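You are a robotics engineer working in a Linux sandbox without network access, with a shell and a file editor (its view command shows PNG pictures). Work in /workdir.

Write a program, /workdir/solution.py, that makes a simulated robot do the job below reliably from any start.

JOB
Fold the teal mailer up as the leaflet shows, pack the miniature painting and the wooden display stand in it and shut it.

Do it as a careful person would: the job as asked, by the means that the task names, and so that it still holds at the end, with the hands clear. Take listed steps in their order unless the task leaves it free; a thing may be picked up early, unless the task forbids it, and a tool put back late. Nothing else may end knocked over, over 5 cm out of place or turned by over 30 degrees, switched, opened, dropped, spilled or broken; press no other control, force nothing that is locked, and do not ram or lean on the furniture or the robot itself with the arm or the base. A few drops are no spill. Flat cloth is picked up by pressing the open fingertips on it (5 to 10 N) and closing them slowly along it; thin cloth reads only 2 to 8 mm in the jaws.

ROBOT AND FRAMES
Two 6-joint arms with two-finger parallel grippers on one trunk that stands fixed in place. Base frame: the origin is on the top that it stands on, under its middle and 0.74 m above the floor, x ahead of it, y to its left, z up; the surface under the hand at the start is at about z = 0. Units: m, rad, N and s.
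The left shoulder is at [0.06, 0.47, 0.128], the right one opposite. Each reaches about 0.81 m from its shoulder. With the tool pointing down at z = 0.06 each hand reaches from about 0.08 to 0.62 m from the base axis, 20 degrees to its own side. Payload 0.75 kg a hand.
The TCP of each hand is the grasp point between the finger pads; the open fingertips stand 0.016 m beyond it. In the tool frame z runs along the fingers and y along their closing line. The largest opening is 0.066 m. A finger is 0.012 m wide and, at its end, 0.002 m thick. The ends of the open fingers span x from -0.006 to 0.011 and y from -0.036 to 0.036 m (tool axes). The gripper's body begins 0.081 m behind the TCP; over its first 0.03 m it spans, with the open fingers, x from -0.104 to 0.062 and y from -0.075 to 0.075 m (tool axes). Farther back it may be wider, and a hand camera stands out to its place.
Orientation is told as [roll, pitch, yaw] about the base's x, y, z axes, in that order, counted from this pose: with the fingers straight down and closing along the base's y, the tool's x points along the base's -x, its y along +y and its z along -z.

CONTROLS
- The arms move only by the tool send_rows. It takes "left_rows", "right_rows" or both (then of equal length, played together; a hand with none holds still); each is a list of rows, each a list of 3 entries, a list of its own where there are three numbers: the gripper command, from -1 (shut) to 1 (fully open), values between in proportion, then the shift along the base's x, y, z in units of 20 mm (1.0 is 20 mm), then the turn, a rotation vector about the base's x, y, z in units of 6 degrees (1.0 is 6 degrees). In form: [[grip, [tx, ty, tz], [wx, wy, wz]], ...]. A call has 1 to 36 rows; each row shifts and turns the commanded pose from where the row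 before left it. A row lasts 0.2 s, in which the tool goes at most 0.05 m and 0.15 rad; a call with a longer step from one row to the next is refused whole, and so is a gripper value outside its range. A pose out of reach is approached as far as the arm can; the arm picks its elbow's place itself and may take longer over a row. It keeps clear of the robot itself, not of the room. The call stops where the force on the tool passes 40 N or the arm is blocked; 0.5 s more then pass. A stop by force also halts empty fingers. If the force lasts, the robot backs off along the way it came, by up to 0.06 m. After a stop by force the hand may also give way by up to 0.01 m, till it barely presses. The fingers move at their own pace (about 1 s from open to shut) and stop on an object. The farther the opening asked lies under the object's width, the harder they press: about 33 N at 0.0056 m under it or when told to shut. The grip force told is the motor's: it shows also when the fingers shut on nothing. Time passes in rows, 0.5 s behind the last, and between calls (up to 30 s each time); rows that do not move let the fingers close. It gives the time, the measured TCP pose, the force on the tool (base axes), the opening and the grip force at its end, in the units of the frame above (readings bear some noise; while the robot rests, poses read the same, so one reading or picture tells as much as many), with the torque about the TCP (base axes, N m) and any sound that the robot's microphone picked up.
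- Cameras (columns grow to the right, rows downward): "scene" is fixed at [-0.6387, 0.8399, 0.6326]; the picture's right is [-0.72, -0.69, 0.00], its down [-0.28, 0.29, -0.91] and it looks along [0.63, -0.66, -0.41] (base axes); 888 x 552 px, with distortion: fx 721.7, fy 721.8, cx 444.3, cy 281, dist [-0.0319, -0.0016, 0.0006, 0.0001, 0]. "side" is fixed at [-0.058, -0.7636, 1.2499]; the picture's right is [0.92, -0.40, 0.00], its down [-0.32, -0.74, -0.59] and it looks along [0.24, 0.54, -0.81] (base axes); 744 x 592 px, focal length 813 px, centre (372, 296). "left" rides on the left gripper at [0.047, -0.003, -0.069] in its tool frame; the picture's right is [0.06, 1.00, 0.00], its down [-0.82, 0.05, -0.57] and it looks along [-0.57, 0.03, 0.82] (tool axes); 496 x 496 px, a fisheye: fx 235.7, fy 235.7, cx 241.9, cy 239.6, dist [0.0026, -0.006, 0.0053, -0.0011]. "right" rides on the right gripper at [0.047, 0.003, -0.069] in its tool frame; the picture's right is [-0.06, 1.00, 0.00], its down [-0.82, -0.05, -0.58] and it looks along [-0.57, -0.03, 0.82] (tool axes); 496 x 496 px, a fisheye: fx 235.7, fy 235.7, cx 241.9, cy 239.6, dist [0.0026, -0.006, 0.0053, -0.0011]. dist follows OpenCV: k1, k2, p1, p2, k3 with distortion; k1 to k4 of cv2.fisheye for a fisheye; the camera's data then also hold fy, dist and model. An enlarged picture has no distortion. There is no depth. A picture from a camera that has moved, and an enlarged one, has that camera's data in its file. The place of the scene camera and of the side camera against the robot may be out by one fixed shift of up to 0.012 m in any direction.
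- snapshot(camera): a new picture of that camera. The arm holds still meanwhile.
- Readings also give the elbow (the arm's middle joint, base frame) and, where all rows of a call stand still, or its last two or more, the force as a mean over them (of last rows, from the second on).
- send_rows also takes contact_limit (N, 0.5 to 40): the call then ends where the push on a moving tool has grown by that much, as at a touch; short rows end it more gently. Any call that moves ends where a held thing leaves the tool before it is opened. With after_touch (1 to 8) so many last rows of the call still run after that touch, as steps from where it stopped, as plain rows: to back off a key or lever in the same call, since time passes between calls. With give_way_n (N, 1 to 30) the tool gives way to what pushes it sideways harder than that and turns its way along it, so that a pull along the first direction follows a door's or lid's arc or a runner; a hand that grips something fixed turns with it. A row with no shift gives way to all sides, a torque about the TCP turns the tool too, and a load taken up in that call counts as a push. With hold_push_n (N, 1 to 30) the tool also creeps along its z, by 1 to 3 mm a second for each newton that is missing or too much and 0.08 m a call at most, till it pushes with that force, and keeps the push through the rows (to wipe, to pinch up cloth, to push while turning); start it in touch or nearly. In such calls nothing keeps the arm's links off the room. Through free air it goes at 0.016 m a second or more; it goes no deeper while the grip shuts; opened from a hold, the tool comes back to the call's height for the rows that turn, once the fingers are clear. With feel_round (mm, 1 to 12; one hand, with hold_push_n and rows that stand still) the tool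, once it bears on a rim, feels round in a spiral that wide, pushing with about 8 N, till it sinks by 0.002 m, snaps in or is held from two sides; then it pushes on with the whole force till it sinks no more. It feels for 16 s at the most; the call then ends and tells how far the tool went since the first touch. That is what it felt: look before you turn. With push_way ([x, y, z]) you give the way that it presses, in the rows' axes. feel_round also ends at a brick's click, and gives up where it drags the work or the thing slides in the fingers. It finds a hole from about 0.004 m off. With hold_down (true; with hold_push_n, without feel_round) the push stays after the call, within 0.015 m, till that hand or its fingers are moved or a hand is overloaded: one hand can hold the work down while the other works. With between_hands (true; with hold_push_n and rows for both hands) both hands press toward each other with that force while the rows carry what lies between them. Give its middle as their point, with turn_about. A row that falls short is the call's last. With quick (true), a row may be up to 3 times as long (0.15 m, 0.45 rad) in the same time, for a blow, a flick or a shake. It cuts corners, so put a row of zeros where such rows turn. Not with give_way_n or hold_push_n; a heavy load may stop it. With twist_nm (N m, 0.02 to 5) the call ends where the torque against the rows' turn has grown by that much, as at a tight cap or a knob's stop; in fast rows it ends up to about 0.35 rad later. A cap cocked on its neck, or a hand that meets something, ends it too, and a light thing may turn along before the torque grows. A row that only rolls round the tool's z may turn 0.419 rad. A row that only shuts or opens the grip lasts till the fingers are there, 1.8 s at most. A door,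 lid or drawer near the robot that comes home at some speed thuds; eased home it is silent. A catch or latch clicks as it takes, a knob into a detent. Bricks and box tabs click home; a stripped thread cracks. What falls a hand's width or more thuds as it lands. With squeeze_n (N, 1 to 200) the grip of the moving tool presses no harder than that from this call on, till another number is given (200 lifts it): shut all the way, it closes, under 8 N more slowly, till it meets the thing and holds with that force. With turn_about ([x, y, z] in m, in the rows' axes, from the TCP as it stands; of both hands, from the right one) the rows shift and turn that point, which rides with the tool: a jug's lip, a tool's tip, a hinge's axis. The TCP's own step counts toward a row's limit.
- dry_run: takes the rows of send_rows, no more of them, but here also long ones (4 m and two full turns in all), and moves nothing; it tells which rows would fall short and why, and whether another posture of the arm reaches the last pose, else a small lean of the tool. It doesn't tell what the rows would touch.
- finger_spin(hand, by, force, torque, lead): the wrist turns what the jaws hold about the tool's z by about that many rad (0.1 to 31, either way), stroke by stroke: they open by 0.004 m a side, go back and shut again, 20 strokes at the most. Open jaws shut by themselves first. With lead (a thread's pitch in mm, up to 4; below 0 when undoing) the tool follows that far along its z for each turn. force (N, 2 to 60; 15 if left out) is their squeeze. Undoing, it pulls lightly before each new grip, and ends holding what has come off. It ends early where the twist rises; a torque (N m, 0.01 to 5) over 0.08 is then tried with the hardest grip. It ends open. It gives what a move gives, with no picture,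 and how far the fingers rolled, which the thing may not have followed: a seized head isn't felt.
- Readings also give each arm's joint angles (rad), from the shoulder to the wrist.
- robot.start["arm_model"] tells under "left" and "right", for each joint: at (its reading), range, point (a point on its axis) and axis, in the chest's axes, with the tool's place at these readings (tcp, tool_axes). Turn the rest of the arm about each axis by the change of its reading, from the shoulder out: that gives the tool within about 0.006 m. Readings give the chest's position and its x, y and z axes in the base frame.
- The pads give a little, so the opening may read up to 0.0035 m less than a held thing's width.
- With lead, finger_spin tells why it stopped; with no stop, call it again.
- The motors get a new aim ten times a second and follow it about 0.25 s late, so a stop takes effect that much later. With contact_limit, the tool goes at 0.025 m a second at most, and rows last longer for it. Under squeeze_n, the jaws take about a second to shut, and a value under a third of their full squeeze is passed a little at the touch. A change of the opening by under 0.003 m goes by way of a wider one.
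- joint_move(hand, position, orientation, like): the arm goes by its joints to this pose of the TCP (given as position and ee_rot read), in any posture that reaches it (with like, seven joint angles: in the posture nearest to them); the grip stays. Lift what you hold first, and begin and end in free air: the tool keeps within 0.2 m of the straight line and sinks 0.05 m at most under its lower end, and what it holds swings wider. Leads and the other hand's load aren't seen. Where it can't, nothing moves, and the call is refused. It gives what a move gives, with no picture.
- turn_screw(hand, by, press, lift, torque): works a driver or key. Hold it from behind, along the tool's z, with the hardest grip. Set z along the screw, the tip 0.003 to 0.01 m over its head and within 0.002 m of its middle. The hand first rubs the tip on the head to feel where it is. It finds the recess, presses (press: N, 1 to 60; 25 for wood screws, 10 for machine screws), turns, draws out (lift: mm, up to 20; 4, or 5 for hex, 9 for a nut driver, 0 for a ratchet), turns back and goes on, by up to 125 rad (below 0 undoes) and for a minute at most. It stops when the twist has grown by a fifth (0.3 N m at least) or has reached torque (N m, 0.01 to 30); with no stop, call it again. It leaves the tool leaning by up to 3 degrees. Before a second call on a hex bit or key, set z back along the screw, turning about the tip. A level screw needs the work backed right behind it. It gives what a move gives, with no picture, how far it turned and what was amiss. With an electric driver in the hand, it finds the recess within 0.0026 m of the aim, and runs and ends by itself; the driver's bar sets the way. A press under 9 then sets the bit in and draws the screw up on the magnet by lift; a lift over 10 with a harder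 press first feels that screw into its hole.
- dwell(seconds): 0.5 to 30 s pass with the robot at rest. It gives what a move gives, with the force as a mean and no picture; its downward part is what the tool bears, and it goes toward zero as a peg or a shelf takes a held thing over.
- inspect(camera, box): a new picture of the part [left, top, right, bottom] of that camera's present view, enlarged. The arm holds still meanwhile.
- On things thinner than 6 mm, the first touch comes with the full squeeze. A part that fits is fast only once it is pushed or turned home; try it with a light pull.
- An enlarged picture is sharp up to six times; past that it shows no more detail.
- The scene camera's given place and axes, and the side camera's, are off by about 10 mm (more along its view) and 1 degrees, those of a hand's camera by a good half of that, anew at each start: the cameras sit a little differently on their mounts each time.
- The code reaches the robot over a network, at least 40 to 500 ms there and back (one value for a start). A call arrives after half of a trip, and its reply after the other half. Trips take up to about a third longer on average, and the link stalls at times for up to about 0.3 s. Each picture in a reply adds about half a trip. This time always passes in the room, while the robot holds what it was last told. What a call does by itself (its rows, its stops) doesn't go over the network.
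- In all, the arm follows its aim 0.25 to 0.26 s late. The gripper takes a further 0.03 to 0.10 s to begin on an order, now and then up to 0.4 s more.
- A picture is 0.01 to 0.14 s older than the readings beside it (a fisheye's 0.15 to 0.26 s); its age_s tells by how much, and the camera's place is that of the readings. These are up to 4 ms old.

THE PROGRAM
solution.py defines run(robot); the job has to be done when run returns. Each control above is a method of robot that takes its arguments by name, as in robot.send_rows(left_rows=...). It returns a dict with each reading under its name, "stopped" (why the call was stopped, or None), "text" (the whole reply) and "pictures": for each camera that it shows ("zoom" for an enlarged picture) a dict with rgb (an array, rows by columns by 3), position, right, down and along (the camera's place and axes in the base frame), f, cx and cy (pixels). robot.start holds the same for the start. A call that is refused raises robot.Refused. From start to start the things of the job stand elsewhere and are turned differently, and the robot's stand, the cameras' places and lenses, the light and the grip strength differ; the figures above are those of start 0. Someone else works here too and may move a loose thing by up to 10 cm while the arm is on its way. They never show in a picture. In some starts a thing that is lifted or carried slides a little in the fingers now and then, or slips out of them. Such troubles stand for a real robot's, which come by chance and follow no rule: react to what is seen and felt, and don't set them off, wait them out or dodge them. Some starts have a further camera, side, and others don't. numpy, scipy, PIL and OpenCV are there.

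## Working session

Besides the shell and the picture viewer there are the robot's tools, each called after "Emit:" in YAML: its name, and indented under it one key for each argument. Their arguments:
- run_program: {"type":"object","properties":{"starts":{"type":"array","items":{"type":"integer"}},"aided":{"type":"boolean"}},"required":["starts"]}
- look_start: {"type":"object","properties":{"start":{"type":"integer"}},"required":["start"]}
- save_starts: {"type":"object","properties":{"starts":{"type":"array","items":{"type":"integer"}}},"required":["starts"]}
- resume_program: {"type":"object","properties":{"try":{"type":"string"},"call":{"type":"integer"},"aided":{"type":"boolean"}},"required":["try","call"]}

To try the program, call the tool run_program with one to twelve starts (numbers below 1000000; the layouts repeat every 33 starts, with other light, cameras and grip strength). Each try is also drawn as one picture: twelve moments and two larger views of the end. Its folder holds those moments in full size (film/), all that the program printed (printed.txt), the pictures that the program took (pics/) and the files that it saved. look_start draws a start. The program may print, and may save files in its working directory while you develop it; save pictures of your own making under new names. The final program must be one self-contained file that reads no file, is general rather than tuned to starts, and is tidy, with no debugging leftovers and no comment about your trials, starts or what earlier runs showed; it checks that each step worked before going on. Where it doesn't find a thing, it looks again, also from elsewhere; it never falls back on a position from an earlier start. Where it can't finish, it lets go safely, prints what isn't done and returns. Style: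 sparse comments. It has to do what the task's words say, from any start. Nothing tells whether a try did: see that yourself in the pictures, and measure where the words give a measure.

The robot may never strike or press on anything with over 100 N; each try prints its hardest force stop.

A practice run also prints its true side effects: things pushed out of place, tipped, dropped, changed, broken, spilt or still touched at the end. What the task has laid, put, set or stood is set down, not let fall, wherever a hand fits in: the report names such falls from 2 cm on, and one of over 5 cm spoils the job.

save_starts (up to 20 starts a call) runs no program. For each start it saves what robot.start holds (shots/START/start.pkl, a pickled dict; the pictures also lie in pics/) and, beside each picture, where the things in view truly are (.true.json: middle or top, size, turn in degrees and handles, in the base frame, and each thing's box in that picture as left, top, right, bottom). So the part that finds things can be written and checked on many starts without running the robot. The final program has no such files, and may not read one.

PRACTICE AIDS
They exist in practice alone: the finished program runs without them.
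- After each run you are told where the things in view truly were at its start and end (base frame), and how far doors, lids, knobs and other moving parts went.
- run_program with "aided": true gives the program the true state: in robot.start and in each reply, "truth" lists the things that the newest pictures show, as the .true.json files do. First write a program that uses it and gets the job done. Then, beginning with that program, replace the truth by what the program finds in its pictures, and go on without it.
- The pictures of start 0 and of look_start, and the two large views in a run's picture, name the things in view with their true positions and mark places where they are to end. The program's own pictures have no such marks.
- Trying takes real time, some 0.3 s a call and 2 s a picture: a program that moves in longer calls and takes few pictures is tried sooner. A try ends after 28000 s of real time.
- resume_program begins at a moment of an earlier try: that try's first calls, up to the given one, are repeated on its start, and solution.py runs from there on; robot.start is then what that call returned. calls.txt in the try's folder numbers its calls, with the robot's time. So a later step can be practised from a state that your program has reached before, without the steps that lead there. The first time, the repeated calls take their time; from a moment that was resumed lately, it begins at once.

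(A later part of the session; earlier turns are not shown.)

```bash
cd /workdir && sed -n 381,737p job.py
```

```text
        self.let_go(-s)

    def bend_tuck(self, held=105, lean=32):
        def goal(a, grip=-1):
            return self.along('tuck', {'tuck': a}, 281, -66, (-cs(lean), sn(lean), 0), -U, grip)
        start = self.angles.get('tuck', 0)
        self.hold_front(1)
        self.approach({-1: goal(start, 0.3)}, 65, 0)
        self.go({-1: goal(start)})
        self.go({-1: [goal(a) for a in np.linspace(start, held, 9)]}, step=8)
        self.wait(2)
        self.go({-1: [goal(a) for a in np.linspace(held, 0.54 * held, 4)]}, step=8)
        self.angles['tuck'] = 0.54 * held
        self.let_go(-1, 0.3)
        self.let_go(1)

    def corner(self, lid, tuck, r, pitch, gap=0, off=0, force=0):
        """One fingertip on the tuck, r from its crease, and the other over the lid."""
        placed = fold({**self.angles, 'lid': lid, 'tuck': tuck})
        (Q, t), (L, l) = placed['tuck'][:2], placed['lid'][:2]
        p, R = Q @ (259.1 + r, 10, -off - 1) + t, rv([0, -np.radians(pitch), 0]) @ tool(25, -90, 0, -1)
        across = R[:, 1] * np.sign(R[0, 1])
        width = np.clip(((p - l) @ L[:, 2] + 1 + gap) / max(0.05, -across @ L[:, 2]), 0, 66)
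        return self.at(p, R, finger(R, -U, width), width / 33 - 1, force * Q[:, 2])

    def shut_lid(self):
        """The right hand steers the corner of lid and tuck in while the left one holds the box down by its side wall."""
        def steer(*way):
            self.go({-1: [corner(*w) for w in way]}, step=6)

        def corner(lid, tuck, r, *more):
            lid = max(lid, start)
            return self.corner(lid, tuck, r, np.interp(lid, (6, 25, 40, 55, 66), (-20, -10, 3, 17, 26)), *more)

        def home(u, z, pitch, width=66, push=0):
            R = rv([0, -np.radians(pitch), 0]) @ tool(25, -90, 0, -1)
            return self.at((u, 10, z), R, finger(R, U, width), width / 33 - 1, -push * UP)
        start, tuck = self.angles.get('lid', 0), self.angles['tuck']
        self.press_ridge(1, 104, tool(45, -90, 90), 18)
        self.approach({-1: corner(0, tuck, 42, 12, 8)}, 50, 0)
        steer((0, tuck, 42, 10), (6, 80, 42, 6, 0, 2))
        self.angles['back'] = 89
        steer((12, 98, 42, 3, 0, 3), (25, 106, 42, 1, 0, 3), (40, 106, 42, 0, 0, 3))
        steer((55, 110, 41, 0, 0, 4), (66, 110, 40, 0, 0, 4))
        steer((73, 110, 37, 0, 0, 3), (79, 110, 33, 0, 0, 3))
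        self.go({-1: [home(-11, 82, 15, 59), home(-14, 80, 3), home(-19, 76, -10)]}, step=4)
        self.go({-1: [home(-24, 72, -10, push=4), home(-24, 68, -10, push=10)]}, step=4)
        self.wait(5)
        self.angles.update(back=91, lid=90, tuck=90)
        self.go({-1: home(-24, 80, -10)}, step=4)
        self.leave(1, -1)

    def press_lid(self):
        def goal(z, push=0):
            return self.at((-44, 0, z), tool(20, -90, 0), grip=-1, push=-push * UP)
        self.approach({1: goal(66 + 115 * cs(self.angles['lid']))}, 50, 12)
        self.go({1: [goal(72, 3), goal(68, 6)]}, step=4)
        self.go({1: goal(67, 10)})
        self.wait(5)
        self.angles.update(lid=90, tuck=90)
        self.go({1: goal(80)}, step=4)
        self.leave(1)

    def reachable(self, s, grasp):
        arm = copy.deepcopy(self.arms[s])
        grasp = grasp._replace(p=grasp.p + 5 * unit((arm.points[0] - grasp.p) * [1, 1, 0]))
        try:
            rows = [arm.row(*r) for r in arm.plan([above(grasp, 70)], 50, True)]
            rows += [arm.row(*r) for r in arm.plan([grasp], 35, False)]
            return 'fall short' not in self.robot.dry_run(**{arm.name + '_rows': rows})['text']
        except (Stuck, self.robot.Refused):
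            return False

    def choose_grasp(self, s, place):
        """A grasp that the arm can take there, if it can with the long side of the hand away from the mailer and the wall."""
        def cost(g):
            tail = g.p + g.R @ (-120, 0, -150)
            barred = any(np.linalg.norm(g.p - other.p) < 20 and g.R[:, 0] @ other.R[:, 0] > 0 for other in self.barred)
            return g.R[1, 0] * s + 0.2 * abs(self.arms[s].posture(g.p, g.R)[5]) + max(0, tail[0] - 550) / 15 + 9 * barred
        grasps = sorted((grasp_at(place, half) for half in (0, 180)), key=cost)
        return next((grasp for grasp in grasps if self.reachable(s, grasp)), None)

    def survey(self, *items):
        """Looks over the table from one place after another till the items show in full."""
        views = list(self.views)
        for poses in SURVEYS:
            self.go({s: Goal(np.array([x, y, 250.]), tool(0, toward, 0), 1) for s, (x, y, toward) in poses.items()}, swing=True, free=True)
            views = self.snap(*HANDS) + views
            found = {item: Plan(views, (300, 0), (360, 600), 3, item.z).find(item) for item in ITEMS}
            if all(found[item][1] > 0.6 for item in items):
                break
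        self.places = {item: place for item, (place, share) in found.items() if share > 0.35}
        self.blocks = Plan(views, (300, 0), (360, 600), 3, 8).blocks()
        for item in items:
            if item not in self.places:
                raise Stuck(f'the {item.name} is nowhere to be seen')

    def spot(self, item, s, near):
        place, share = Plan(self.snap(s), near, (90, 90), 1, item.z).find(item)
        if share < 0.5 or np.linalg.norm((place - near)[:2]) > 35:
            raise Stuck(f'the {item.name} is not where it was')
        return place

    def pick(self, item, s, grasp):
        arm, place = self.arms[s], self.places[item]
        for height in (110, 60):
            if not self.move({s: above(grasp, height)}, swing=True, free=True):
                self.barred.append(grasp)
                raise Stuck(f'the way to the {item.name} is barred')
            now = self.spot(item, s, place)
            grasp = Goal(grasp.p + [*(now - place)[:2], 0], rz((now[2] - place[2] + 90) % 180 - 90) @ grasp.R, 1)
            place = now
        self.go({s: above(grasp, 24)}, step=20, free=True)
        self.move({s: grasp}, step=8, contact_limit=22)
        if arm.pose[0][2] > 13:
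            raise Stuck(f'the fingers came down on the {item.name}')
        self.move({s: Goal(*arm.goal, -1)})
        if abs(arm.width + 1.5 - item.width) > 5:
            raise Stuck(f'the fingers missed the {item.name}')
        grasp = Goal(*arm.pose)
        self.carrying = item, s, grasp
        self.go({s: above(grasp, 28)}, step=10)
        return grasp

    def put(self, item, s, goal):
        self.go({s: above(goal, 22)}, step=15, free=True)
        if self.arms[s].width < item.width - 8:
            raise Stuck(f'the {item.name} slipped out')
        self.move({s: [goal, goal._replace(push=-3 * UP)]}, step=4, contact_limit=22)
        self.carrying = None
        self.go({s: [Goal(*self.arms[s].goal, min(1, (item.width + 14) / 33 - 1))] * 4})
        self.go({s: [above(goal, 70), above(goal, 95)._replace(grip=1)]}, step=25)

    def in_the_way(self, item, place, margin=10):
        """Whether the item lies where the blank will slide or the hands will work."""
        X = outline(item, place, margin)
        for centre, yaw in self.route(self.workplace + ROCK_SHIFT, ROCK_YAW, 6) + [(self.workplace, WORK_YAW)]:
            u, v = ((X - centre[:2]) @ rz(yaw)[:2, :2]).T
            if ((abs(u) < 62) & (abs(v) < 243) | (abs(u) < 125) & (abs(v) < 168)).any():
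                return True
        return ((abs(u + 25) < 25) & (abs(v) < 298) | (abs(u + 170) < 70) & (abs(v - 25) < 160)).any()

    def free_places(self, item, s, turns, margin):
        """Places within the hand's easy reach that are clear of the mailer and the other things, the nearest first."""
        start = self.places[item]
        others = np.vstack([self.blocks] + [outline(i, p) for i, p in self.places.items() if i is not item])

        def free(place):
            X = (outline(item, place, 20) - self.centre[:2]) @ rz(self.yaw)[:2, :2]
            return 205 < np.hypot(*(place[:2] - self.arms[s].points[0, :2])) < 400 and not self.in_the_way(item, place, margin) and \
                (panel_at(X) < 0).all() and np.linalg.norm(others - place[:2], axis=1).min(initial=99) > 70
        spots = [np.array([x, s * y, a]) for x in range(40, 420 if s > 0 else 320, 30) for y in range(250, 500, 30) for a in turns]
        return sorted(filter(free, spots), key=lambda p: np.hypot(*(p - start)[:2]) + 0.3 * abs((p[2] - start[2] + 90) % 180 - 90))

    def set_aside(self, item, s, grasp):
        """Carries the item, low over the table, to a free place."""
        for spot in self.free_places(item, s, (0, 45, 90, 135), 25)[:25]:
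            turn = rz((spot[2] - self.places[item][2] + 90) % 180 - 90)
            if self.reachable(s, Goal(np.array([*spot[:2], 4]), turn @ grasp.R)):
                grasp = self.pick(item, s, grasp)
                goal = Goal(np.array([*spot[:2], grasp.p[2]]), turn @ grasp.R)
                self.go({s: above(goal, 28)}, step=20)
                return self.put(item, s, goal)
        raise Stuck(f'there is no free place for the {item.name}')

    def draw_out(self, item, s):
        """Slides an item that lies too near the shoulder for a grasp to a free place, under the fingertips."""
        place, spots = self.places[item], self.free_places(item, s, self.places[item][2:], 15)
        if not spots:
            raise Stuck(f'there is no free place for the {item.name}')
        x, y = self.arms[s].points[0, :2] - place[:2]
        goal = Goal(np.array([*place[:2], 14]), tool(20, np.degrees(np.arctan2(y, x)), 180), 1)
        self.go({s: above(goal, 90)}, swing=True, free=True)
        goal = Goal(np.array([*self.spot(item, s, place)[:2], 14]), goal.R, -1)
        self.go({s: [above(goal, 70), above(goal, 12)]}, step=15, free=True)
        self.press({s: goal}, 7)
        p, R = self.arms[s].goal
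        self.go({s: Goal(np.array([*spots[0][:2] + 8 * unit(spots[0][:2] - p[:2]), p[2]]), R, push=-7 * UP)}, step=5)
        self.leave(s)

    def clear_away(self):
        """Chooses a workplace clear of the blocks and moves the next item that would be in the way there."""
        self.survey(*ITEMS)
        near = self.blocks[self.blocks[:, 0] < 380] + [-8, 10]
        for shift in range(0, 40, 5):
            self.workplace = WORKPLACE + shift * V
            if all((panel_at((near - self.workplace[:2]) @ rz(WORK_YAW + a)[:2, :2]) < 0).all() for a in (0, 5)):
                break
        for item, place in self.places.items():
            s = 1 if place[1] > 0 else -1
            grasp = self.choose_grasp(s, place)
            if not grasp or self.in_the_way(item, place):
                self.park(-s)
                return self.set_aside(item, s, grasp) if grasp else self.draw_out(item, s)
        self.cleared = True

    def pack(self, item):
        def over(v, z):
            return self.at((0, v, z), tool(12, 0, 180))

        def in_box(place):
            return (place[:2] - self.centre[:2]) @ rz(self.yaw)[:2, :2]
        self.survey(item)
        place = self.places[item]
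        s = 1 if in_box(place)[1] > 0 else -1
        if np.abs(in_box(place) / [60, 95]).max() > 1:
            self.park(-s)
            grasp = self.choose_grasp(s, place)
            if not grasp:
                return self.draw_out(item, s)
            grasp = self.pick(item, s, grasp)
            stage, v = over(s * 300, 45), -35 * np.sign(sum(self.packed.values()) or -s)
            self.go({s: Goal(stage.p, grasp.R)}, step=30)
            self.go({s: stage}, swing=True, free=True)
            self.go({s: [over(s * 190, 45), over(s * 160, 95), over(v, 95)]}, step=25, free=True)
            self.put(item, s, over(v, grasp.p[2] + 3))
            place = self.spot(item, s, np.r_[over(v, 0).p[:2], 0])
            self.go({s: over(s * 220, 130)})
        self.packed[item] = in_box(place)[1]

    def retreat(self):
        """Sets down what is carried, lets go of the mailer and draws both hands back."""
        for arm in self.arms.values():
            arm.halt()
        if self.carrying:
            item, s, grasp = self.carrying
            self.carrying, (p, R) = None, self.arms[s].goal
            if self.arms[s].width > item.width - 8:
                self.go({s: [Goal(np.r_[p[:2], 100], R), Goal(np.r_[grasp.p[:2], 100], R)]})
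                self.go({s: above(grasp, 60)}, swing=True, free=True)
                self.put(item, s, grasp)
        for s, arm in self.arms.items():
            if arm.goal[0][2] < 240:
                loose = Goal(*arm.goal, min(1, arm.width / 33 - 0.3))
                self.move({s: [loose] * 3}, squeeze_n=200)
                self.move({s: back_off(loose, 100 if arm.goal[0][2] < 160 else 60)}, step=20)

    def find_blank(self):
        views = [View(self.robot.start['pictures'][name]) for name in HANDS.values()]
        for x in (165, 250, 165):
            blank, share = search(views, search(views, Mailer((220, 0, 0), 0, {}), 180, 72, 20)[0], 40, 16, 10)
            self.centre, self.yaw = blank.centre, blank.yaw
            if share > 0.2 and self.calibrate():
                break
            self.park(1, -1, x=x)
            views = self.snap(*HANDS)
        else:
            raise Stuck('the mailer is nowhere to be seen')
        self.park(1, -1)
        views = self.snap(*HANDS)
        blank = track(views, [self.mailer], [])
        blank = self.mailer if np.linalg.norm(blank.centre - self.centre) < 10 and abs(blank.yaw - self.yaw) < 3 else blank
        for s, view in zip(HANDS, views):
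            p, R = view.p, view.R
            fit([view], blank, RIGID, (2, 1), (10, 6, 4, 3))
            self.sights[s] = view.p - p, view.R @ R.T
        self.centre, self.yaw, self.views = blank.centre, blank.yaw, views

    def look(self, before, loose):
        """Parks the hands and measures where the mailer stands and how far it is folded."""
        for x in (165, 120, 210):
            self.park(1, -1, x=x)
            self.views = self.snap(*HANDS)
            for view, (shift, turn) in zip(self.views, self.sights.values()):
                view.p, view.R = view.p + shift, turn @ view.R
            mailer = track(self.views, [self.mailer, before], loose)
            if match(self.views, mailer) < 0.65:
                every = [h for h in NAMES[1:] if h in loose or h[0] not in ('top', 'inner')]
                mailer = track(self.views, [mailer, self.mailer, before], every)
            if match(self.views, mailer) > 0.45:
                self.centre, self.yaw, self.angles = mailer.centre, mailer.yaw, mailer.angles
                return
        raise Stuck('the mailer does not look as it should')

    def attempt(self, act, loose=()):
        before = self.mailer
        try:
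            act()
        except (Stuck, self.robot.Refused) as trouble:
            print(f'Backing off: {trouble}.')
            self.retreat()
        self.look(before, loose)

    def astray(self, centre, yaw, far, turn):
        return np.linalg.norm(self.centre - centre) > far or abs(self.yaw - yaw) > turn

    def achieve(self, what, act, done, loose=(), tries=6):
        for self.retries in range(tries):
            if done():
                return
            if self.angles.get('front', 0) > 70 and self.angles.get('lid', 0) < 20 and self.astray(self.workplace, WORK_YAW, 26, 10):
                self.attempt(self.slide_box)
            self.attempt(act, loose)
        if not done():
            raise Stuck(f'it did not work to {what}')

    def bend(self, what, act, least, *hinges, also=()):
        self.achieve(what, act, lambda: min(self.angles.get(h, 0) for h in hinges) > least, hinges + also)

    def shut(self, least):
        """Whether back wall and lid are bent by that much in all, with the tuck inside the front wall."""
        Q, t = fold(self.angles)['tuck'][:2]
        return self.angles['back'] + self.angles['lid'] > least and (Q @ (315.5, 0, HALF) + t)[0] > -77

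    def erect(self):
        self.find_blank()
        self.achieve('clear the workplace', self.clear_away, lambda: self.cleared, tries=7)
        self.bend('pry up the left wing', self.pry_wing, 14, ('wing', 1))
        self.bend('lift the lid', self.lift_lid, 18, 'back', also=(('wing', 1),))
        for _ in range(3):
            if self.astray(self.workplace + ROCK_SHIFT, ROCK_YAW, 14, 7):
                self.attempt(lambda: self.drag(self.workplace + ROCK_SHIFT, ROCK_YAW))
        self.bend('raise the front wall', self.raise_front_wall, 18, 'front')
        self.bend('fold up the back wall', self.fold_back_wall, 60, 'back', also=(('wing', 1),))
        self.bend('fold up the front wall', self.fold_front_wall, 74, 'front', also=(('frontear', 1), ('frontear', -1)))
        for s, side in HANDS.items():
            self.bend(f'fold in the {side} ears', lambda: self.fold_ears(s), 71, *EARS[s], also=EARS[1])
        for s, side in HANDS.items():
            clicks = self.clicks + 2
            self.bend(f'raise the {side} wall', lambda: self.raise_side(s), 30, ('outer', s), also=EARS[s])
            self.bend(f'roll in the {side} wall', lambda: self.roll_side(s), 83, ('outer', s), also=(('top', s), ('inner', s)))
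            self.angles.update({('top', s): 81, ('inner', s): 98})
            for _ in range(3):
                self.attempt(lambda: self.seat_tabs(s, clicks), EARS[-1] if s > 0 else ())
                if self.clicks >= clicks:
                    break
            else:
                print(f'The {side} tabs were not heard to click home, but the wall stands.')

    def fill(self):
        for item in ITEMS:
            self.achieve(f'pack the {item.name}', lambda: self.pack(item), lambda: item in self.packed)

    def close(self):
        self.bend('bend the wings', self.bend_wings, 40, ('wing', 1), ('wing', -1))
        self.bend('bend the tuck', self.bend_tuck, 40, 'tuck')
        for s in (-1, 1):
            self.bend(f'crease the {HANDS[s]} wing', lambda: self.pinch_wing(s), 81, ('wing', s))
        self.achieve('tuck the lid in', self.shut_lid, lambda: self.shut(158), ('lid', 'tuck'))
        if not self.shut(177):
            self.attempt(self.press_lid, ('lid', 'tuck'))
        self.achieve('press the lid home', self.press_lid, lambda: self.shut(172), ('lid', 'tuck'))


def run(robot):
    job = Job(robot)
    left = {'folding the mailer up': job.erect, 'packing it': job.fill, 'shutting it': job.close}
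    try:
        for name in list(left):
            left[name]()
            del left[name]
        print('The mailer is folded up, packed and shut.')
    except (Stuck, robot.Refused, ValueError) as trouble:
        print(f'Not done: {", ".join(left)}; {trouble}.')
        with suppress(Stuck, robot.Refused):
            job.retreat()
            job.park(1, -1)
```

```bash
cd /workdir && cat vis.py tips.py; cat dev.py
```

```text
import copy
from collections import namedtuple
from contextlib import suppress
from functools import cached_property
import cv2
import numpy as np
from scipy.ndimage import map_coordinates
from scipy.spatial.transform import Rotation

UP = np.array([0., 0, 1])


def rv(v):
    return Rotation.from_rotvec(v).as_matrix()


def lg(R):
    return Rotation.from_matrix(R).as_rotvec()


def unit(v):
    v = np.asarray(v, float)
    return v / np.linalg.norm(v)


def sn(d):
    return np.sin(np.radians(d))


def cs(d):
    return np.cos(np.radians(d))


def rz(d):
    return rv(UP * np.radians(d))


def die_line():
    """name: (parent, hinge point, way away from the hinge, outline) in mm; u runs to the lid, v to the left."""
    def both(half):
        return half + [(u, -v) for u, v in half[::-1]]

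    def ends(half):
        return half + [(-u, v) for u, v in half[::-1]]
    notch = [(-130 + 10 * sn(a), 10 * cs(a)) for a in (0, 25, 50, 75)]
    corner = [(293.5 + 22 * sn(a), 70.5 + 22 * cs(a)) for a in (0, 22.5, 45, 67.5, 90)]
    P = {'base': (None, (0, 0), (1, 0), both([(66.5, 108.3), (-66.5, 108.3)])),
         'front': ('base', (-66.5, 0), (-1, 0), both([(-66.5, 105), (-130, 105)] + notch)),
         'back': ('base', (66.5, 0), (1, 0), both([(66.5, 105), (129.5, 105)])),
         'lid': ('back', (129.5, 0), (1, 0), both([(129.5, 97), (259.1, 97)])),
         'tuck': ('lid', (259.1, 0), (1, 0), both([(259.1, 92.5)] + corner))}
    ear = [(69, 105), (69, 163), (72.6, 168), (111, 168), (124.2, 143.5), (126.5, 105)]
    wing = [(131.7, 97), (133, 105), (137, 114), (145.2, 124), (158, 133.9), (171, 141.8), (187, 151),
            (233.3, 151), (252, 97)]
    for s in (1, -1):
        side = {'frontear': ('front', 105, [(-u, v) for u, v in ear]), 'backear': ('back', 105, ear),
                'wing': ('lid', 97, wing), 'outer': ('base', 108.3, ends([(67.5, 108.3), (67.5, 171.3)])),
                'top': (('outer', s), 171.3, ends([(63.5, 171.3), (63.5, 178)])),
                'inner': (('top', s), 178, ends([(63.5, 178), (60.5, 240)]))}
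        for name, (parent, v0, outline) in side.items():
            P[name, s] = (parent, (0, s * v0), (0, s), [(u, s * v) for u, v in outline])
    return P


PANELS = die_line()
NAMES = list(PANELS)
SLOTS = [[(a * 21, b * 100), (a * 48.5, b * 100), (a * 48.5, b * 104.5), (a * 21, b * 104.5)]
         for a in (1, -1) for b in (1, -1)]
HALF = 1.5


def panel_map():
    labels = np.full((1400, 1400), -1, np.int8)
    for i, (*_, outline) in enumerate(PANELS.values()):
        cv2.fillPoly(labels, [np.round(2 * np.array(outline) + 700).astype(np.int32)], i)
    return labels


LABELS = panel_map()


def panel_at(X):
    """The number of the panel at these points of the flat blank, or -1."""
    i = np.clip(2 * X[..., :2] + 700.5, 0, 1399).astype(int)
    return LABELS[i[..., 1], i[..., 0]]


def edge_samples():
    """Points along each panel's rim: place, direction off the panel, the panel's number, and whether it is a cut."""
    out = []
    for i, (*_, outline) in enumerate(PANELS.values()):
        for loop in [outline] + (SLOTS if i == 0 else []):
            for a, b in zip(np.array(loop, float), np.roll(loop, -1, 0)):
                n = int(np.linalg.norm(b - a) / 3.9)
                for p in (a + (b - a) * (k + 0.5) / n for k in range(n)):
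                    d = unit([b[1] - a[1], a[0] - b[0]])
                    slot = loop is not outline
                    d *= np.sign(d @ (np.mean(loop, 0) - p)) if slot else 1 - 2 * (panel_at(p + 1.2 * d) == i)
                    cut = slot or panel_at(p + 0.8 * d) < 0
                    out.append(([*p + d * (cut - 0.5), HALF], [*d, 0], i, cut))
    return map(np.array, zip(*out))


RIM, OFF, OWNER, CUT = edge_samples()


def fold(angles):
    """Each panel's placement (R, t) and its hinge (point, axis) in the mailer's frame."""
    out = {}
    for name, (parent, at, way, _) in PANELS.items():
        R, t = out[parent][:2] if parent else (np.eye(3), np.zeros(3))
        at, axis = np.array([*at, HALF]), np.array([way[1], -way[0], 0])
        Q = R @ rv(axis * np.radians(angles.get(name, 0)))
        out[name] = (Q, R @ at + t - Q @ at, R @ at + t, R @ axis)
    return out


def chain(name):
    return [name] + chain(PANELS[name][0]) if name else []


CARRIES = np.array([[hinge in chain(name) for hinge in NAMES] for name in NAMES])
RIGID = np.zeros(3 + len(NAMES))


class View:
    """A hand camera's fisheye picture."""

    def __init__(self, pic):
        self.R = Rotation.from_matrix(np.array([pic['right'], pic['down'], pic['along']]).T).as_matrix()
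        self.p = 1000 * np.array(pic['position'], float)
        self.f = np.array([pic['f'], pic.get('fy', pic['f'])])
        self.c = np.array([pic['cx'], pic['cy']])
        self.lens = [*np.array(pic['dist'], float)[3::-1], 1]
        self.rgb = cv2.GaussianBlur(pic['rgb'].astype(np.float32), (0, 0), 0.6)
        r, g, b = np.moveaxis(self.rgb, 2, 0)
        self.light = self.rgb.max(2)
        pale = (self.rgb.min(2) > 0.62 * self.light) & (self.light > 90) & (g < 1.25 * r)
        self.white = np.median(self.rgb[pale] / g[pale, None], 0) if pale.sum() > 500 else np.ones(3)
        self.teal = g - r / self.white[0]
        self.card = (self.teal > 0.25 * self.light + 3) & (b < 1.7 * g * self.white[2])
        dark = ((self.light < 75) & ~self.card).astype(np.uint8)
        self.robot = cv2.dilate(cv2.morphologyEx(dark, cv2.MORPH_OPEN, np.ones((9, 9))), np.ones((7, 7))) > 0

    def project(self, X):
        r = np.hypot(X[:, 0], X[:, 1]) + 1e-9
        th = np.arctan2(r, X[:, 2])
        return X[:, :2] * (th * np.polyval(self.lens, th ** 2) / r)[:, None] * self.f + self.c

    def pixels(self, X):
        return self.project((X - self.p) @ self.R)

    def rays(self, px):
        xy = (np.asarray(px, float) - self.c) / self.f
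        th = d = np.linalg.norm(xy, axis=1) + 1e-9
        for _ in range(6):
            th = d / np.polyval(self.lens, th ** 2)
        return np.c_[xy * (np.sin(th) / d)[:, None], np.cos(th)]

    @cached_property
    def probes(self):
        """Sight lines through a grid of pixels that the robot does not fill, and whether each shows teal."""
        rows, cols = np.nonzero(~self.robot[::6, ::6])
        rays = self.rays(6 * np.c_[cols, rows]) @ self.R.T
        return rays[rays[:, 2] < 0], self.card[6 * rows, 6 * cols][rays[:, 2] < 0]

    def sample(self, image, px, order=1):
        return map_coordinates(image, [px[..., 1], px[..., 0]], order=order, mode='constant', output=np.float32)


class Mailer:
    def __init__(self, centre, yaw, angles):
        self.centre, self.yaw, self.angles = np.array(centre, float), yaw, dict(angles)
        M = rz(yaw)
        Q, t, hinges, axes = map(np.array, zip(*fold(angles).values()))
        self.Q, self.t, self.hinges, self.axes = M @ Q, t @ M.T + centre, hinges @ M.T + centre, axes @ M.T

    def bent(self, angles):
        return Mailer(self.centre, self.yaw, {**self.angles, **angles})

    def place(self, X, owner):
        return np.einsum('nij,nj->ni', self.Q[owner], X) + self.t[owner]

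    def hits(self, eye, X):
        """For the sight lines from the eye through X: where (as a share of the way) each meets each panel."""
        e, d = (eye - self.t)[:, None] @ self.Q, (X - eye) @ self.Q
        s = (HALF + HALF * np.sign(e[..., 2] - HALF) - e[..., 2]) / (d[..., 2] + 1e-9)
        return np.where((s > 0) & (panel_at(e + d * s[..., None]) == np.arange(len(s))[:, None]), s, np.inf)


class Edges:
    """The rims that a view should show; where ends is set the teal ends there, elsewhere only its shade changes."""

    def __init__(self, view, mailer):
        eye = ((view.p - mailer.t)[:, None] @ mailer.Q)[OWNER, 0]
        flat = RIM + UP * HALF * np.sign(eye[:, 2:] - HALF)
        dist = np.linalg.norm(eye - flat, axis=1)
        sight, X, off = (eye - flat) / dist[:, None], mailer.place(flat, OWNER), mailer.place(OFF, OWNER) - mailer.t[OWNER]
        inner, outer = mailer.hits(view.p, X - 2.5 * off), mailer.hits(view.p, X + np.where(CUT, 4, 2)[:, None] * off)
        inner[OWNER, np.arange(len(X))] = outer[OWNER, np.arange(len(X))] = np.inf
        behind = (outer.min(0) - 1) * dist
        ends = np.isinf(behind) | CUT & ((sight * OFF).sum(1) * 3 * view.f[0] / dist > 0.8)
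        normals = mailer.Q[:, :, 2]
        shaded = CUT & (behind > 6) & (np.abs((normals[OWNER] * normals[outer.argmin(0)]).sum(1)) < 0.8)
        keep = (np.abs(sight[:, 2]) > 0.1) & ((inner.min(0) - 1) * dist > -1) & (behind > -1) & (ends | shaded)
        px = view.pixels(X)
        keep &= (view.sample(view.robot, px) == 0) & (view.sample(view.light, px) > 0) & ((X - view.p) @ view.R[:, 2] > 0.2 * dist)
        self.view, self.flat, self.owner, self.ends = view, flat[keep], OWNER[keep], ends[keep]
        self.X, self.off, self.px, self.outline = X[keep], off[keep], px[keep], np.isinf(behind[keep])
        normal = (view.pixels(self.X + np.cross(normals[self.owner], self.off)) - self.px)[:, ::-1] * [1, -1]
        normal *= np.sign(((view.pixels(self.X + self.off) - self.px) * normal).sum(1))[:, None]
        self.normal = normal / (np.linalg.norm(normal, axis=1)[:, None] + 1e-9)

    def find(self, reach):
        """Along each normal: how far off the edge lies in the picture, and whether one was found."""
        view, s = self.view, np.arange(-reach - 3, reach + 3.1, 0.5)
        blur = np.where(self.ends & ~self.outline, 1.1, 0.5)[:, None]
        at = self.px[:, None] + self.normal[:, None] * (s - blur)[..., None]
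        teal = view.sample(view.teal, at)
        drop = teal[:, :-4] - teal[:, 4:]
        drop[~self.ends] = np.abs(drop[~self.ends])
        good = np.roll(view.sample(view.card, at) > 0.5, 1, 1)[:, :-4] & (drop > 0.14 * teal[:, :-4] + 2)
        good &= view.sample(view.robot, at)[:, 2:-2] == 0
        good[:, 1:-1] &= (drop[:, 1:-1] >= drop[:, :-2]) & (drop[:, 1:-1] >= drop[:, 2:])
        good[:, [0, -1]] = False
        s = s[2:-2]
        j = np.clip(np.where(good, np.minimum(drop, 25) / (1 + (2 * s / reach) ** 2), 0).argmax(1), 1, len(s) - 2)
        i = np.arange(len(at))
        a, b, c = drop[i, j - 1], drop[i, j], drop[i, j + 1]
        return s[j] + 0.25 * np.clip((a - c) / np.minimum(a - 2 * b + c, -1e-6), -1, 1), good[i, j]

    def misses(self, mailer, target):
        """How far the edges lie from their targets, their places, and how they move in the picture with these."""
        X = mailer.place(self.flat, self.owner)
        now, *moved = ((self.view.pixels(X + d) * self.normal).sum(1) for d in np.r_[[0 * UP], 0.1 * np.eye(3)])
        return target - now, X, (np.array(moved) - now).T / 0.1


def fit(views, mailer, spread, slack, reaches):
    """Moves the mailer (x, y, yaw, hinges: by spread) and the cameras (by slack: mm, degrees) till the edges match."""
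    n = 3 + len(NAMES)
    sigma = np.r_[spread, np.tile(np.repeat(slack, 3), len(views))] + 1e-4
    x, first, cameras = np.zeros(len(sigma)), mailer, [(view.p, view.R) for view in views]
    for reach in reaches:
        edges, scale = [Edges(view, mailer) for view in views], max(0.6, reach / 5)
        seen = [(d + (e.px * e.normal).sum(1), found) for e in edges for d, found in [e.find(reach)]]
        for _ in range(4):
            H, g = np.diag(sigma ** -2), -x / sigma ** 2
            for k, (e, (target, found)) in enumerate(zip(edges, seen)):
                miss, X, G = e.misses(mailer, target)
                J = np.zeros((len(X), len(x)))
                J[:, :2], J[:, 2] = G[:, :2], np.radians(np.cross(X - mailer.centre, G)[:, 2])
                J[:, 3:n] = np.radians((np.cross(X[:, None] - mailer.hinges, G[:, None]) * mailer.axes).sum(2)) * CARRIES[e.owner]
                J[:, n + 6 * k:n + 6 * k + 6] = np.c_[-G, np.radians(np.cross(G, X - e.view.p))]
                w = found / (1 + (miss / scale) ** 2) / (2.5 * scale) ** 2
                H, g = H + J.T @ (J * w[:, None]), g + J.T @ (w * miss)
            x += np.linalg.solve(H, g)
            mailer = Mailer(first.centre + [*x[:2], 0], first.yaw + x[2], {h: first.angles.get(h, 0) + a for h, a in zip(NAMES, x[3:])})
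            for view, (p, R), d in zip(views, cameras, x[n:].reshape(-1, 6)):
                view.p, view.R = p + d[:3], rv(np.radians(d[3:])) @ R
    return mailer, np.linalg.inv(H)


def agreement(views, mailer, within=1.5):
    """For each panel: how many of its rim's points match the pictures, and how many should be seen."""
    out = np.zeros((2, len(NAMES)))
    for view in views:
        edges = Edges(view, mailer)
        d, found = edges.find(within + 1)
        out += [np.bincount(edges.owner, w, len(NAMES)) for w in (found & (np.abs(d) < within), None)]
    return out


def match(views, mailer):
    matched, shown = agreement(views, mailer).sum(1)
    return matched / max(shown, 100)


def search(views, mailer, far, turn, step):
    """Shifts and turns the mailer to where its outline best parts teal from the rest; gives that share too."""
    reach = np.arange(-far, far + 1, step)
    shifts, turns = np.array([(x, y, 0) for x in reach for y in reach]), np.arange(-turn, turn + 1, 0.4 * step)
    score, count = np.zeros((len(turns), len(shifts))), 1
    for view in views:
        edges = Edges(view, mailer)
        X, off = edges.X[edges.outline][::4], edges.off[edges.outline][::4]
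        sight = (X - view.p) / np.linalg.norm(X - view.p, axis=1)[:, None]
        off = np.cross(sight, np.cross(off, sight))
        off *= 0.8 * step / np.linalg.norm(off, axis=1)[:, None]
        count += len(X)
        for k, a in enumerate(turns):
            for sign in (1, -1):
                Y = (X - sign * off - mailer.centre) @ rz(a).T + mailer.centre + shifts[:, None]
                score[k] += sign * view.sample(view.card, view.pixels(Y.reshape(-1, 3)), 0).reshape(len(shifts), -1).sum(1)
    score = score / count - 0.001 * (np.abs(turns)[:, None] + 0.4 * np.linalg.norm(shifts, axis=1))
    k, i = np.unravel_index(score.argmax(), score.shape)
    return Mailer(mailer.centre + shifts[i], mailer.yaw + turns[k], mailer.angles), score.max()


def likeness(views, mailer, within=1.5):
    matched, shown = agreement(views, mailer, within).sum(1)
    wrong = sum((np.isfinite(mailer.hits(view.p, view.p + rays)).any(0) != card).sum() for view in views for rays, card in [view.probes])
    return matched - 0.4 * shown - 0.5 * wrong


def track(views, guesses, loose):
    """The mailer as the views show it, from guesses at it; loose names the hinges that may stand at any angle."""
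    def refine(mailer, reaches):
        spread = [20, 20, 10] + [8 if h in loose else 2.5 for h in NAMES]
        return fit([copy.copy(view) for view in views], mailer, spread, (0.3, 0.1), reaches)[0]
    mailer = max((refine(search(views, guess, 120, 40, 10)[0], (10, 6, 4, 3)) for guess in guesses), key=lambda m: likeness(views, m))
    for _ in range(3):
        before = mailer
        for hinge in loose:
            bends, parent = [{hinge: a} for a in range(-5, 125, 5)], PANELS[hinge][0]
            if hinge[0] == 'top' and mailer.angles[parent] < 83:
                bends += [{parent: b, hinge: a, ('inner', hinge[1]): max(0, a - 50)} for a in range(0, 100, 10) for b in range(38, 80, 7)]
            other = max(map(mailer.bent, bends), key=lambda m: likeness(views, m, 3))
            if abs(other.angles[hinge] - mailer.angles[hinge]) > 4:
                other = refine(other, (8, 5, 3))
                mailer = other if likeness(views, other) > likeness(views, mailer) + 8 else mailer
        if mailer is before:
            break
    return mailer


class Plan:
    """The table from above: each point's colour against the table's own, from the view that looks down on it best."""

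    def __init__(self, views, middle, half, step, z):
        self.step = step
        x, y = (middle[k] + np.arange(-half[k], half[k] + step, step) for k in (0, 1))
        self.X = np.stack(np.broadcast_arrays(x, y[:, None], z), -1)
        steepest, colour = np.full(self.X.shape[:2], 0.5), np.zeros((2, *self.X.shape[:2]))
        for view in views:
            px = view.pixels(self.X.reshape(-1, 3)).reshape(*steepest.shape, 2)
            r, g, b = (view.sample(view.rgb[..., k], px) + 10 for k in range(3))
            steep = (view.p[2] - z) / np.linalg.norm(self.X - view.p, axis=2) * (view.sample(view.robot, px) == 0) * (g > 12)
            colour = np.where(steep > steepest, np.log([r / g / view.white[0], b / g / view.white[2]]), colour)
            steepest = np.maximum(steep, steepest)
        self.unseen, (self.red, self.blue) = steepest == 0.5, colour

    def share(self, mask, size):
        return cv2.blur(mask.astype(np.float32), (int(size / self.step),) * 2)

    def wood(self):
        return (abs(self.red - 0.19) < 0.14) & (abs(self.blue + 0.24) < 0.17)

    def paint(self):
        red, blue = self.red, self.blue
        teal, grey = (red < -0.3) & (abs(blue - 0.08) < 0.17), (abs(red) < 0.15) & (abs(blue - 0.07) < 0.2)
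        sea, field = (red < -0.15) & (abs(blue - 0.47) < 0.2), (abs(red - 0.1) < 0.2) & (blue < -0.35)
        return ~teal & ~grey & (self.share(sea, 130) > 0.015) & (self.share(field, 130) > 0.015)

    def blocks(self):
        return self.X[self.share((self.red > 0.38) | (self.blue > 0.7), 12) > 0.6][:, :2]

    def find(self, item):
        """The item's place (x, y, turn), and the share of it that shows there."""
        mask = np.where(self.unseen, 0.25, item.colour(self)).astype(np.float32)
        reach = np.arange(-60, 60 + self.step, self.step)
        best, place = 0, None
        for a in np.arange(0, 180, 2 * self.step):
            u, v = reach * cs(a) + reach[:, None] * sn(a), reach[:, None] * cs(a) - reach * sn(a)
            out = np.maximum(abs(u) - item.length / 2, abs(v) - item.width / 2)
            score = cv2.filter2D(mask, -1, np.clip(-out / 3, -1, 1) * (out < 9), borderType=cv2.BORDER_CONSTANT)
            if score.max() > best:
                best, place = score.max(), np.array([*self.X.reshape(-1, 3)[score.argmax(), :2], a])
        return place, best * self.step ** 2 / item.length / item.width


Item = namedtuple('Item', 'name length width colour z')
ITEMS = Item('painting', 80, 55, Plan.paint, 16), Item('display stand', 70, 40, Plan.wood, 9)
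from vis import *
def tip_corners(views):
    """The two corners of each open fingertip in a hand camera's pictures: left pair, then right pair."""
    light = np.percentile([v.light for v in views], 80, axis=0).astype(np.float32)
    x0, y0 = (views[0].c - [200, 130]).astype(int)
    fine = cv2.resize(light[y0:y0 + 220, x0:x0 + 400], None, fx=4, fy=4, interpolation=cv2.INTER_CUBIC)
    level = (np.percentile(fine, 15) + cv2.dilate(fine, np.ones((25, 25)))) / 2
    dark = cv2.morphologyEx((fine < np.minimum(level, 100)).astype(np.uint8), cv2.MORPH_OPEN, np.ones((5, 5)))
    out = []
    for side, half in ((1, dark[:, :800]), (-1, dark[:, :799:-1])):
        loops = cv2.findContours(np.ascontiguousarray(half), cv2.RETR_EXTERNAL, cv2.CHAIN_APPROX_NONE)[0]
        c = max(loops, key=cv2.contourArea)[:, 0].astype(float)
        c = np.roll(c, -np.argmax(c @ [0.8, -1]), 0)
        dist = np.linalg.norm(c - c[0], axis=1) / 4
        lines = []
        for way, near, far in ((1, 4, 22), (-1, 4, 14), (-1, 28, 46)):
            d = dist[::way]
            q = c[::way][np.argmax(d > near):np.argmax(d > far)]
            n = np.linalg.svd(q - q.mean(0), full_matrices=False)[2][1]
            lines.append([*n, -n @ q.mean(0)])
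        for a, b in zip(lines, lines[1:]):
            x, y, w = np.cross(a, b)
            out.append([x0 - 0.375 + (x / w if side > 0 else 1599 - x / w) / 4, y0 - 0.375 + y / w / 4])
    return np.array(out)
import sys, pickle
_vi = View.__init__
def _vj(s, pic): _vi(s, pic); s.pic = pic
View.__init__ = _vj
np.set_printoptions(precision=1, suppress=True, linewidth=200)
SH = {'front wall': 'front', 'back wall': 'back', 'lid': 'lid', 'tuck flap': 'tuck'}
for _s, _n in HANDS.items():
    for _a, _b in {'front ear': 'frontear', 'back ear': 'backear', 'outer wall': 'outer', 'wall top': 'top', 'inner wall': 'inner', 'lid wing': 'wing'}.items():
        SH[_n + ' ' + _a] = (_b, _s)
def short(k):
    return {'front': 'F', 'back': 'B', 'lid': 'Lid', 'tuck': 'T'}[k] if isinstance(k, str) else 'lr'[k[1] < 0] + {'frontear': 'fe', 'backear': 'be', 'outer': 'o', 'top': 't', 'inner': 'i', 'wing': 'w'}[k[0]]
class Spy:
    def __init__(s, robot):
        s.robot, s.start, s.Refused, s.T, s.last, s.b, s.quiet = robot, robot.start, robot.Refused, {}, {}, None, False
        s.note(robot.start); s.mom = 0
    def note(s, r):
        s.T.update({t['name']: t for t in r.get('truth', [])}); s.time = r.get('time')
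    def angles(s):
        return {v: s.T['teal mailer ' + k]['now'] for k, v in SH.items() if 'teal mailer ' + k in s.T}
    def state(s, full=False):
        m = s.T.get('teal mailer'); A = s.angles()
        now = {short(k): round(a) for k, a in A.items()}
        if m: now['M'] = f"{m['centre'][0]*1000:.0f},{m['centre'][1]*1000:.0f},{m['centre'][2]*1000:.0f},{(m['yaw']+270)%360-180:.0f},t{m['tilt']}"
        out = ' '.join(f'{k}={v}' for k, v in now.items() if v != (0 if full else s.last.get(k, 0))); s.last = now
        return out
    def __getattr__(s, name):
        def call(**k):
            r = getattr(s.robot, name)(**k); s.note(r)
            if name == 'send_rows' and (not s.quiet or r['stopped'] or max(np.linalg.norm(r[h + '_force']) for h in HANDS.values()) > 31 or 'out of reach' in r['text'] or 'heard' in r['text']):
                b = s.b; out = ''
                for side, h in HANDS.items():
                    if h + '_rows' in k:
                        a = b.arms[side]; a.read(r); M = rz(b.yaw)
                        out += f" {h[0].upper()}{b.local(*a.pose)[0].round().astype(int)} e{((a.pose[0]-a.goal[0])@M).round().astype(int)} F{(a.force@M).round().astype(int)} w{a.width:.1f}{(a.moment@M*100).round().astype(int) if getattr(s, 'mom', 0) else ''}".replace('  ', ' ').replace('[ ', '[').replace('  ', ' ')
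                snd = [l for l in r['text'].split('\n') if 'heard' in l.lower() or 'short' in l.lower()]
                print(f"{s.robot._n - 1}{out} {s.state()}", (r['stopped'] or '')[:75 if hasattr(s.b, 'told') or 'held' not in (r['stopped'] or '') else (setattr(s.b, 'told', 1) or 250)], *[l[:150] for l in snd])
            elif 'click' in r['text']: print(s.robot._n - 1, name, s.state(), r['text'].count('click'), 'clicks')
            elif not s.quiet:
                st = s.state()
                if st: print(s.robot._n - 1, name, st)
            return r
        return call
TN = {'painting': 'miniature painting', 'display stand': 'wooden display stand'}
REC = []
def true_pose(b):
    m = b.robot.T['teal mailer']; return np.array([1000 * m['centre'][0], 1000 * m['centre'][1], (m['yaw'] + 270) % 360 - 180])
def true_item(b, item):
    t = b.robot.T[TN[item.name]]; return np.array([1000 * t['centre'][0], 1000 * t['centre'][1], t['yaw']])
def callno(b): return b.n0 + b.robot.robot._n - 1
def save(b):
    d = {k: v for k, v in b.__dict__.items() if k not in ('robot', 'arms', 'places', 'views', 'packed', 'carrying', 'what', 'shots')}; d['n0'] = callno(b)
    d['packed_'] = {i.name: v for i, v in b.packed.items()}
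    pickle.dump((d, {s: a.__dict__ for s, a in b.arms.items()}, b.robot.T), open(f's{callno(b)}.pkl', 'wb'))
def load(robot):
    import base64
    d, arms, T = pickle.loads(base64.b64decode(BLOB)); b = Logged.__new__(Logged); b.__dict__.update(d, robot=robot, arms={s: Arm.__new__(Arm) for s in HANDS}, carrying=None, places={}, views=[])
    b.packed = {i: d['packed_'][i.name] for i in ITEMS if i.name in d['packed_']}; robot.T = {**T, **robot.T}
    for s, a in arms.items(): b.arms[s].__dict__.update(a)
    return b
def record(b, kind, views, **k):
    REC.append(dict(k, kind=kind, call=callno(b), views=[(cv2.imencode('.png', v.pic['rgb'])[1], {a: c for a, c in v.pic.items() if a != 'rgb'}, v.p, v.R) for v in views],
        T={n: {a: t.get(a) for a in ('centre', 'yaw', 'now', 'size', 'tilt')} for n, t in b.robot.T.items()}, d=b.d))
    pickle.dump(REC, open('rec.pkl', 'wb'))
class Logged(Job):
    n0, d, what, count = 0, np.zeros(3), '', 0
    def find_blank(b):
        if FROM: return b.look(b.mailer, ())
        Job.find_blank(b); b.d = np.r_[b.centre[:2], b.yaw] - true_pose(b)
        print('cal', callno(b), true_pose(b), b.d, 'sights', *[np.r_[np.linalg.norm(p), np.degrees(np.linalg.norm(lg(R)))] for p, R in b.sights.values()]); save(b)
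    def achieve(b, what, *a, **k):
        if FROM and FROM[0].replace('_', ' ') not in what: return
        FROM.clear(); b.what, b.count = what, 0
        Job.achieve(b, what, *a, **k); b.what = 'seat'; b.count = 0
        if UNTIL and UNTIL.replace('_', ' ') in what: raise KeyboardInterrupt
    def attempt(b, act, loose=()):
        if FROM and FROM[0] != 'drag': return
        FROM.clear(); b.count += 1; name = act.__name__ if act.__name__ in ('slide_box', 'press_lid') else 'drag' if act.__name__ == '<lambda>' and 'drag' in act.__code__.co_names else b.what
        b.robot.quiet = not (any(l and l.replace('_', ' ') in name for l in LOUD) or b.count == 2 and 'again' in LOUD and 'clear' not in name and name != 'drag')
        Job.attempt(b, act, loose); b.robot.quiet = True
        e = np.r_[b.centre[:2], b.yaw] - true_pose(b) - b.d; A = b.robot.angles()
        off = {short(h): round(b.angles.get(h, 0) - a) for h, a in A.items() if abs(b.angles.get(h, 0) - a) > 4}
        print(f'> {name} @{callno(b)} {b.robot.state()}', f'ERR{e}' if np.abs(e / [2.5, 2.5, 1.2]).max() > 1 else '', str(off).replace("'", '') if off else '', f'm{b.m:.2f}' if b.m < .75 else '')
        save(b); sys.stdout.flush()
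    def look(b, before, loose):
        b.robot.quiet = True; guess = b.mailer
        try: Job.look(b, before, loose)
        finally:
            b.m = match(b.views, b.mailer); b.robot.snapshot(camera='scene')
            record(b, 'look', b.views, name=b.what, loose=loose, **{n: (m.centre, m.yaw, m.angles) for n, m in dict(guess=guess, before=before, found=b.mailer).items()})
    def snap(b, *sides):
        b.shots = Job.snap(b, *sides); return b.shots
    def survey(b, *items):
        try: Job.survey(b, *items)
        finally: record(b, 'survey', b.shots)
        for i in items:
            t = true_item(b, i); e = b.places[i] - t; e[2] = (e[2] + 90) % 180 - 90
            if np.abs(e).max() > 8 or b.count == 1: print('  survey', i.name, t.round(), e.round())
    def spot(b, item, s, near):
        try: place = Job.spot(b, item, s, near)
        finally: record(b, 'spot', b.shots, item=item.name, near=near)
        t = true_item(b, item); e = place - t; e[2] = (e[2] + 90) % 180 - 90
        if np.abs(e).max() > 6: print('  spot', item.name, t.round(), e.round())
        return place
    def set_aside(b, item, *a):
        Job.set_aside(b, item, *a); print('  aside', item.name, true_item(b, item).round(), b.workplace)
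    def draw_out(b, item, s):
        Job.draw_out(b, item, s); print('  drawn', item.name, true_item(b, item).round())
    def pack(b, item):
        Job.pack(b, item); t, m = true_item(b, item), true_pose(b); print('  packed', item.name, ((t - m)[:2] @ rz(m[2])[:2, :2]).round(), round((t[2] - m[2] + 90) % 180 - 90), b.packed.get(item))
def run(robot):
    so = sys.stdout; sys.stdout = open('log.txt', 'w'); spy = Spy(robot); spy.quiet = True
    b = spy.b = load(spy) if BLOB else Logged(spy)
    try:
        b.erect(); b.fill(); b.close(); b.wait(20); print('DONE', spy.time, spy.state(True))
    except KeyboardInterrupt: print('UNTIL', spy.state(True))
    except Exception:
        import traceback; print(*traceback.format_exc().split('\n')[-6:], spy.state(True), sep='\n')
    finally: sys.stdout.close(); sys.stdout = so
```

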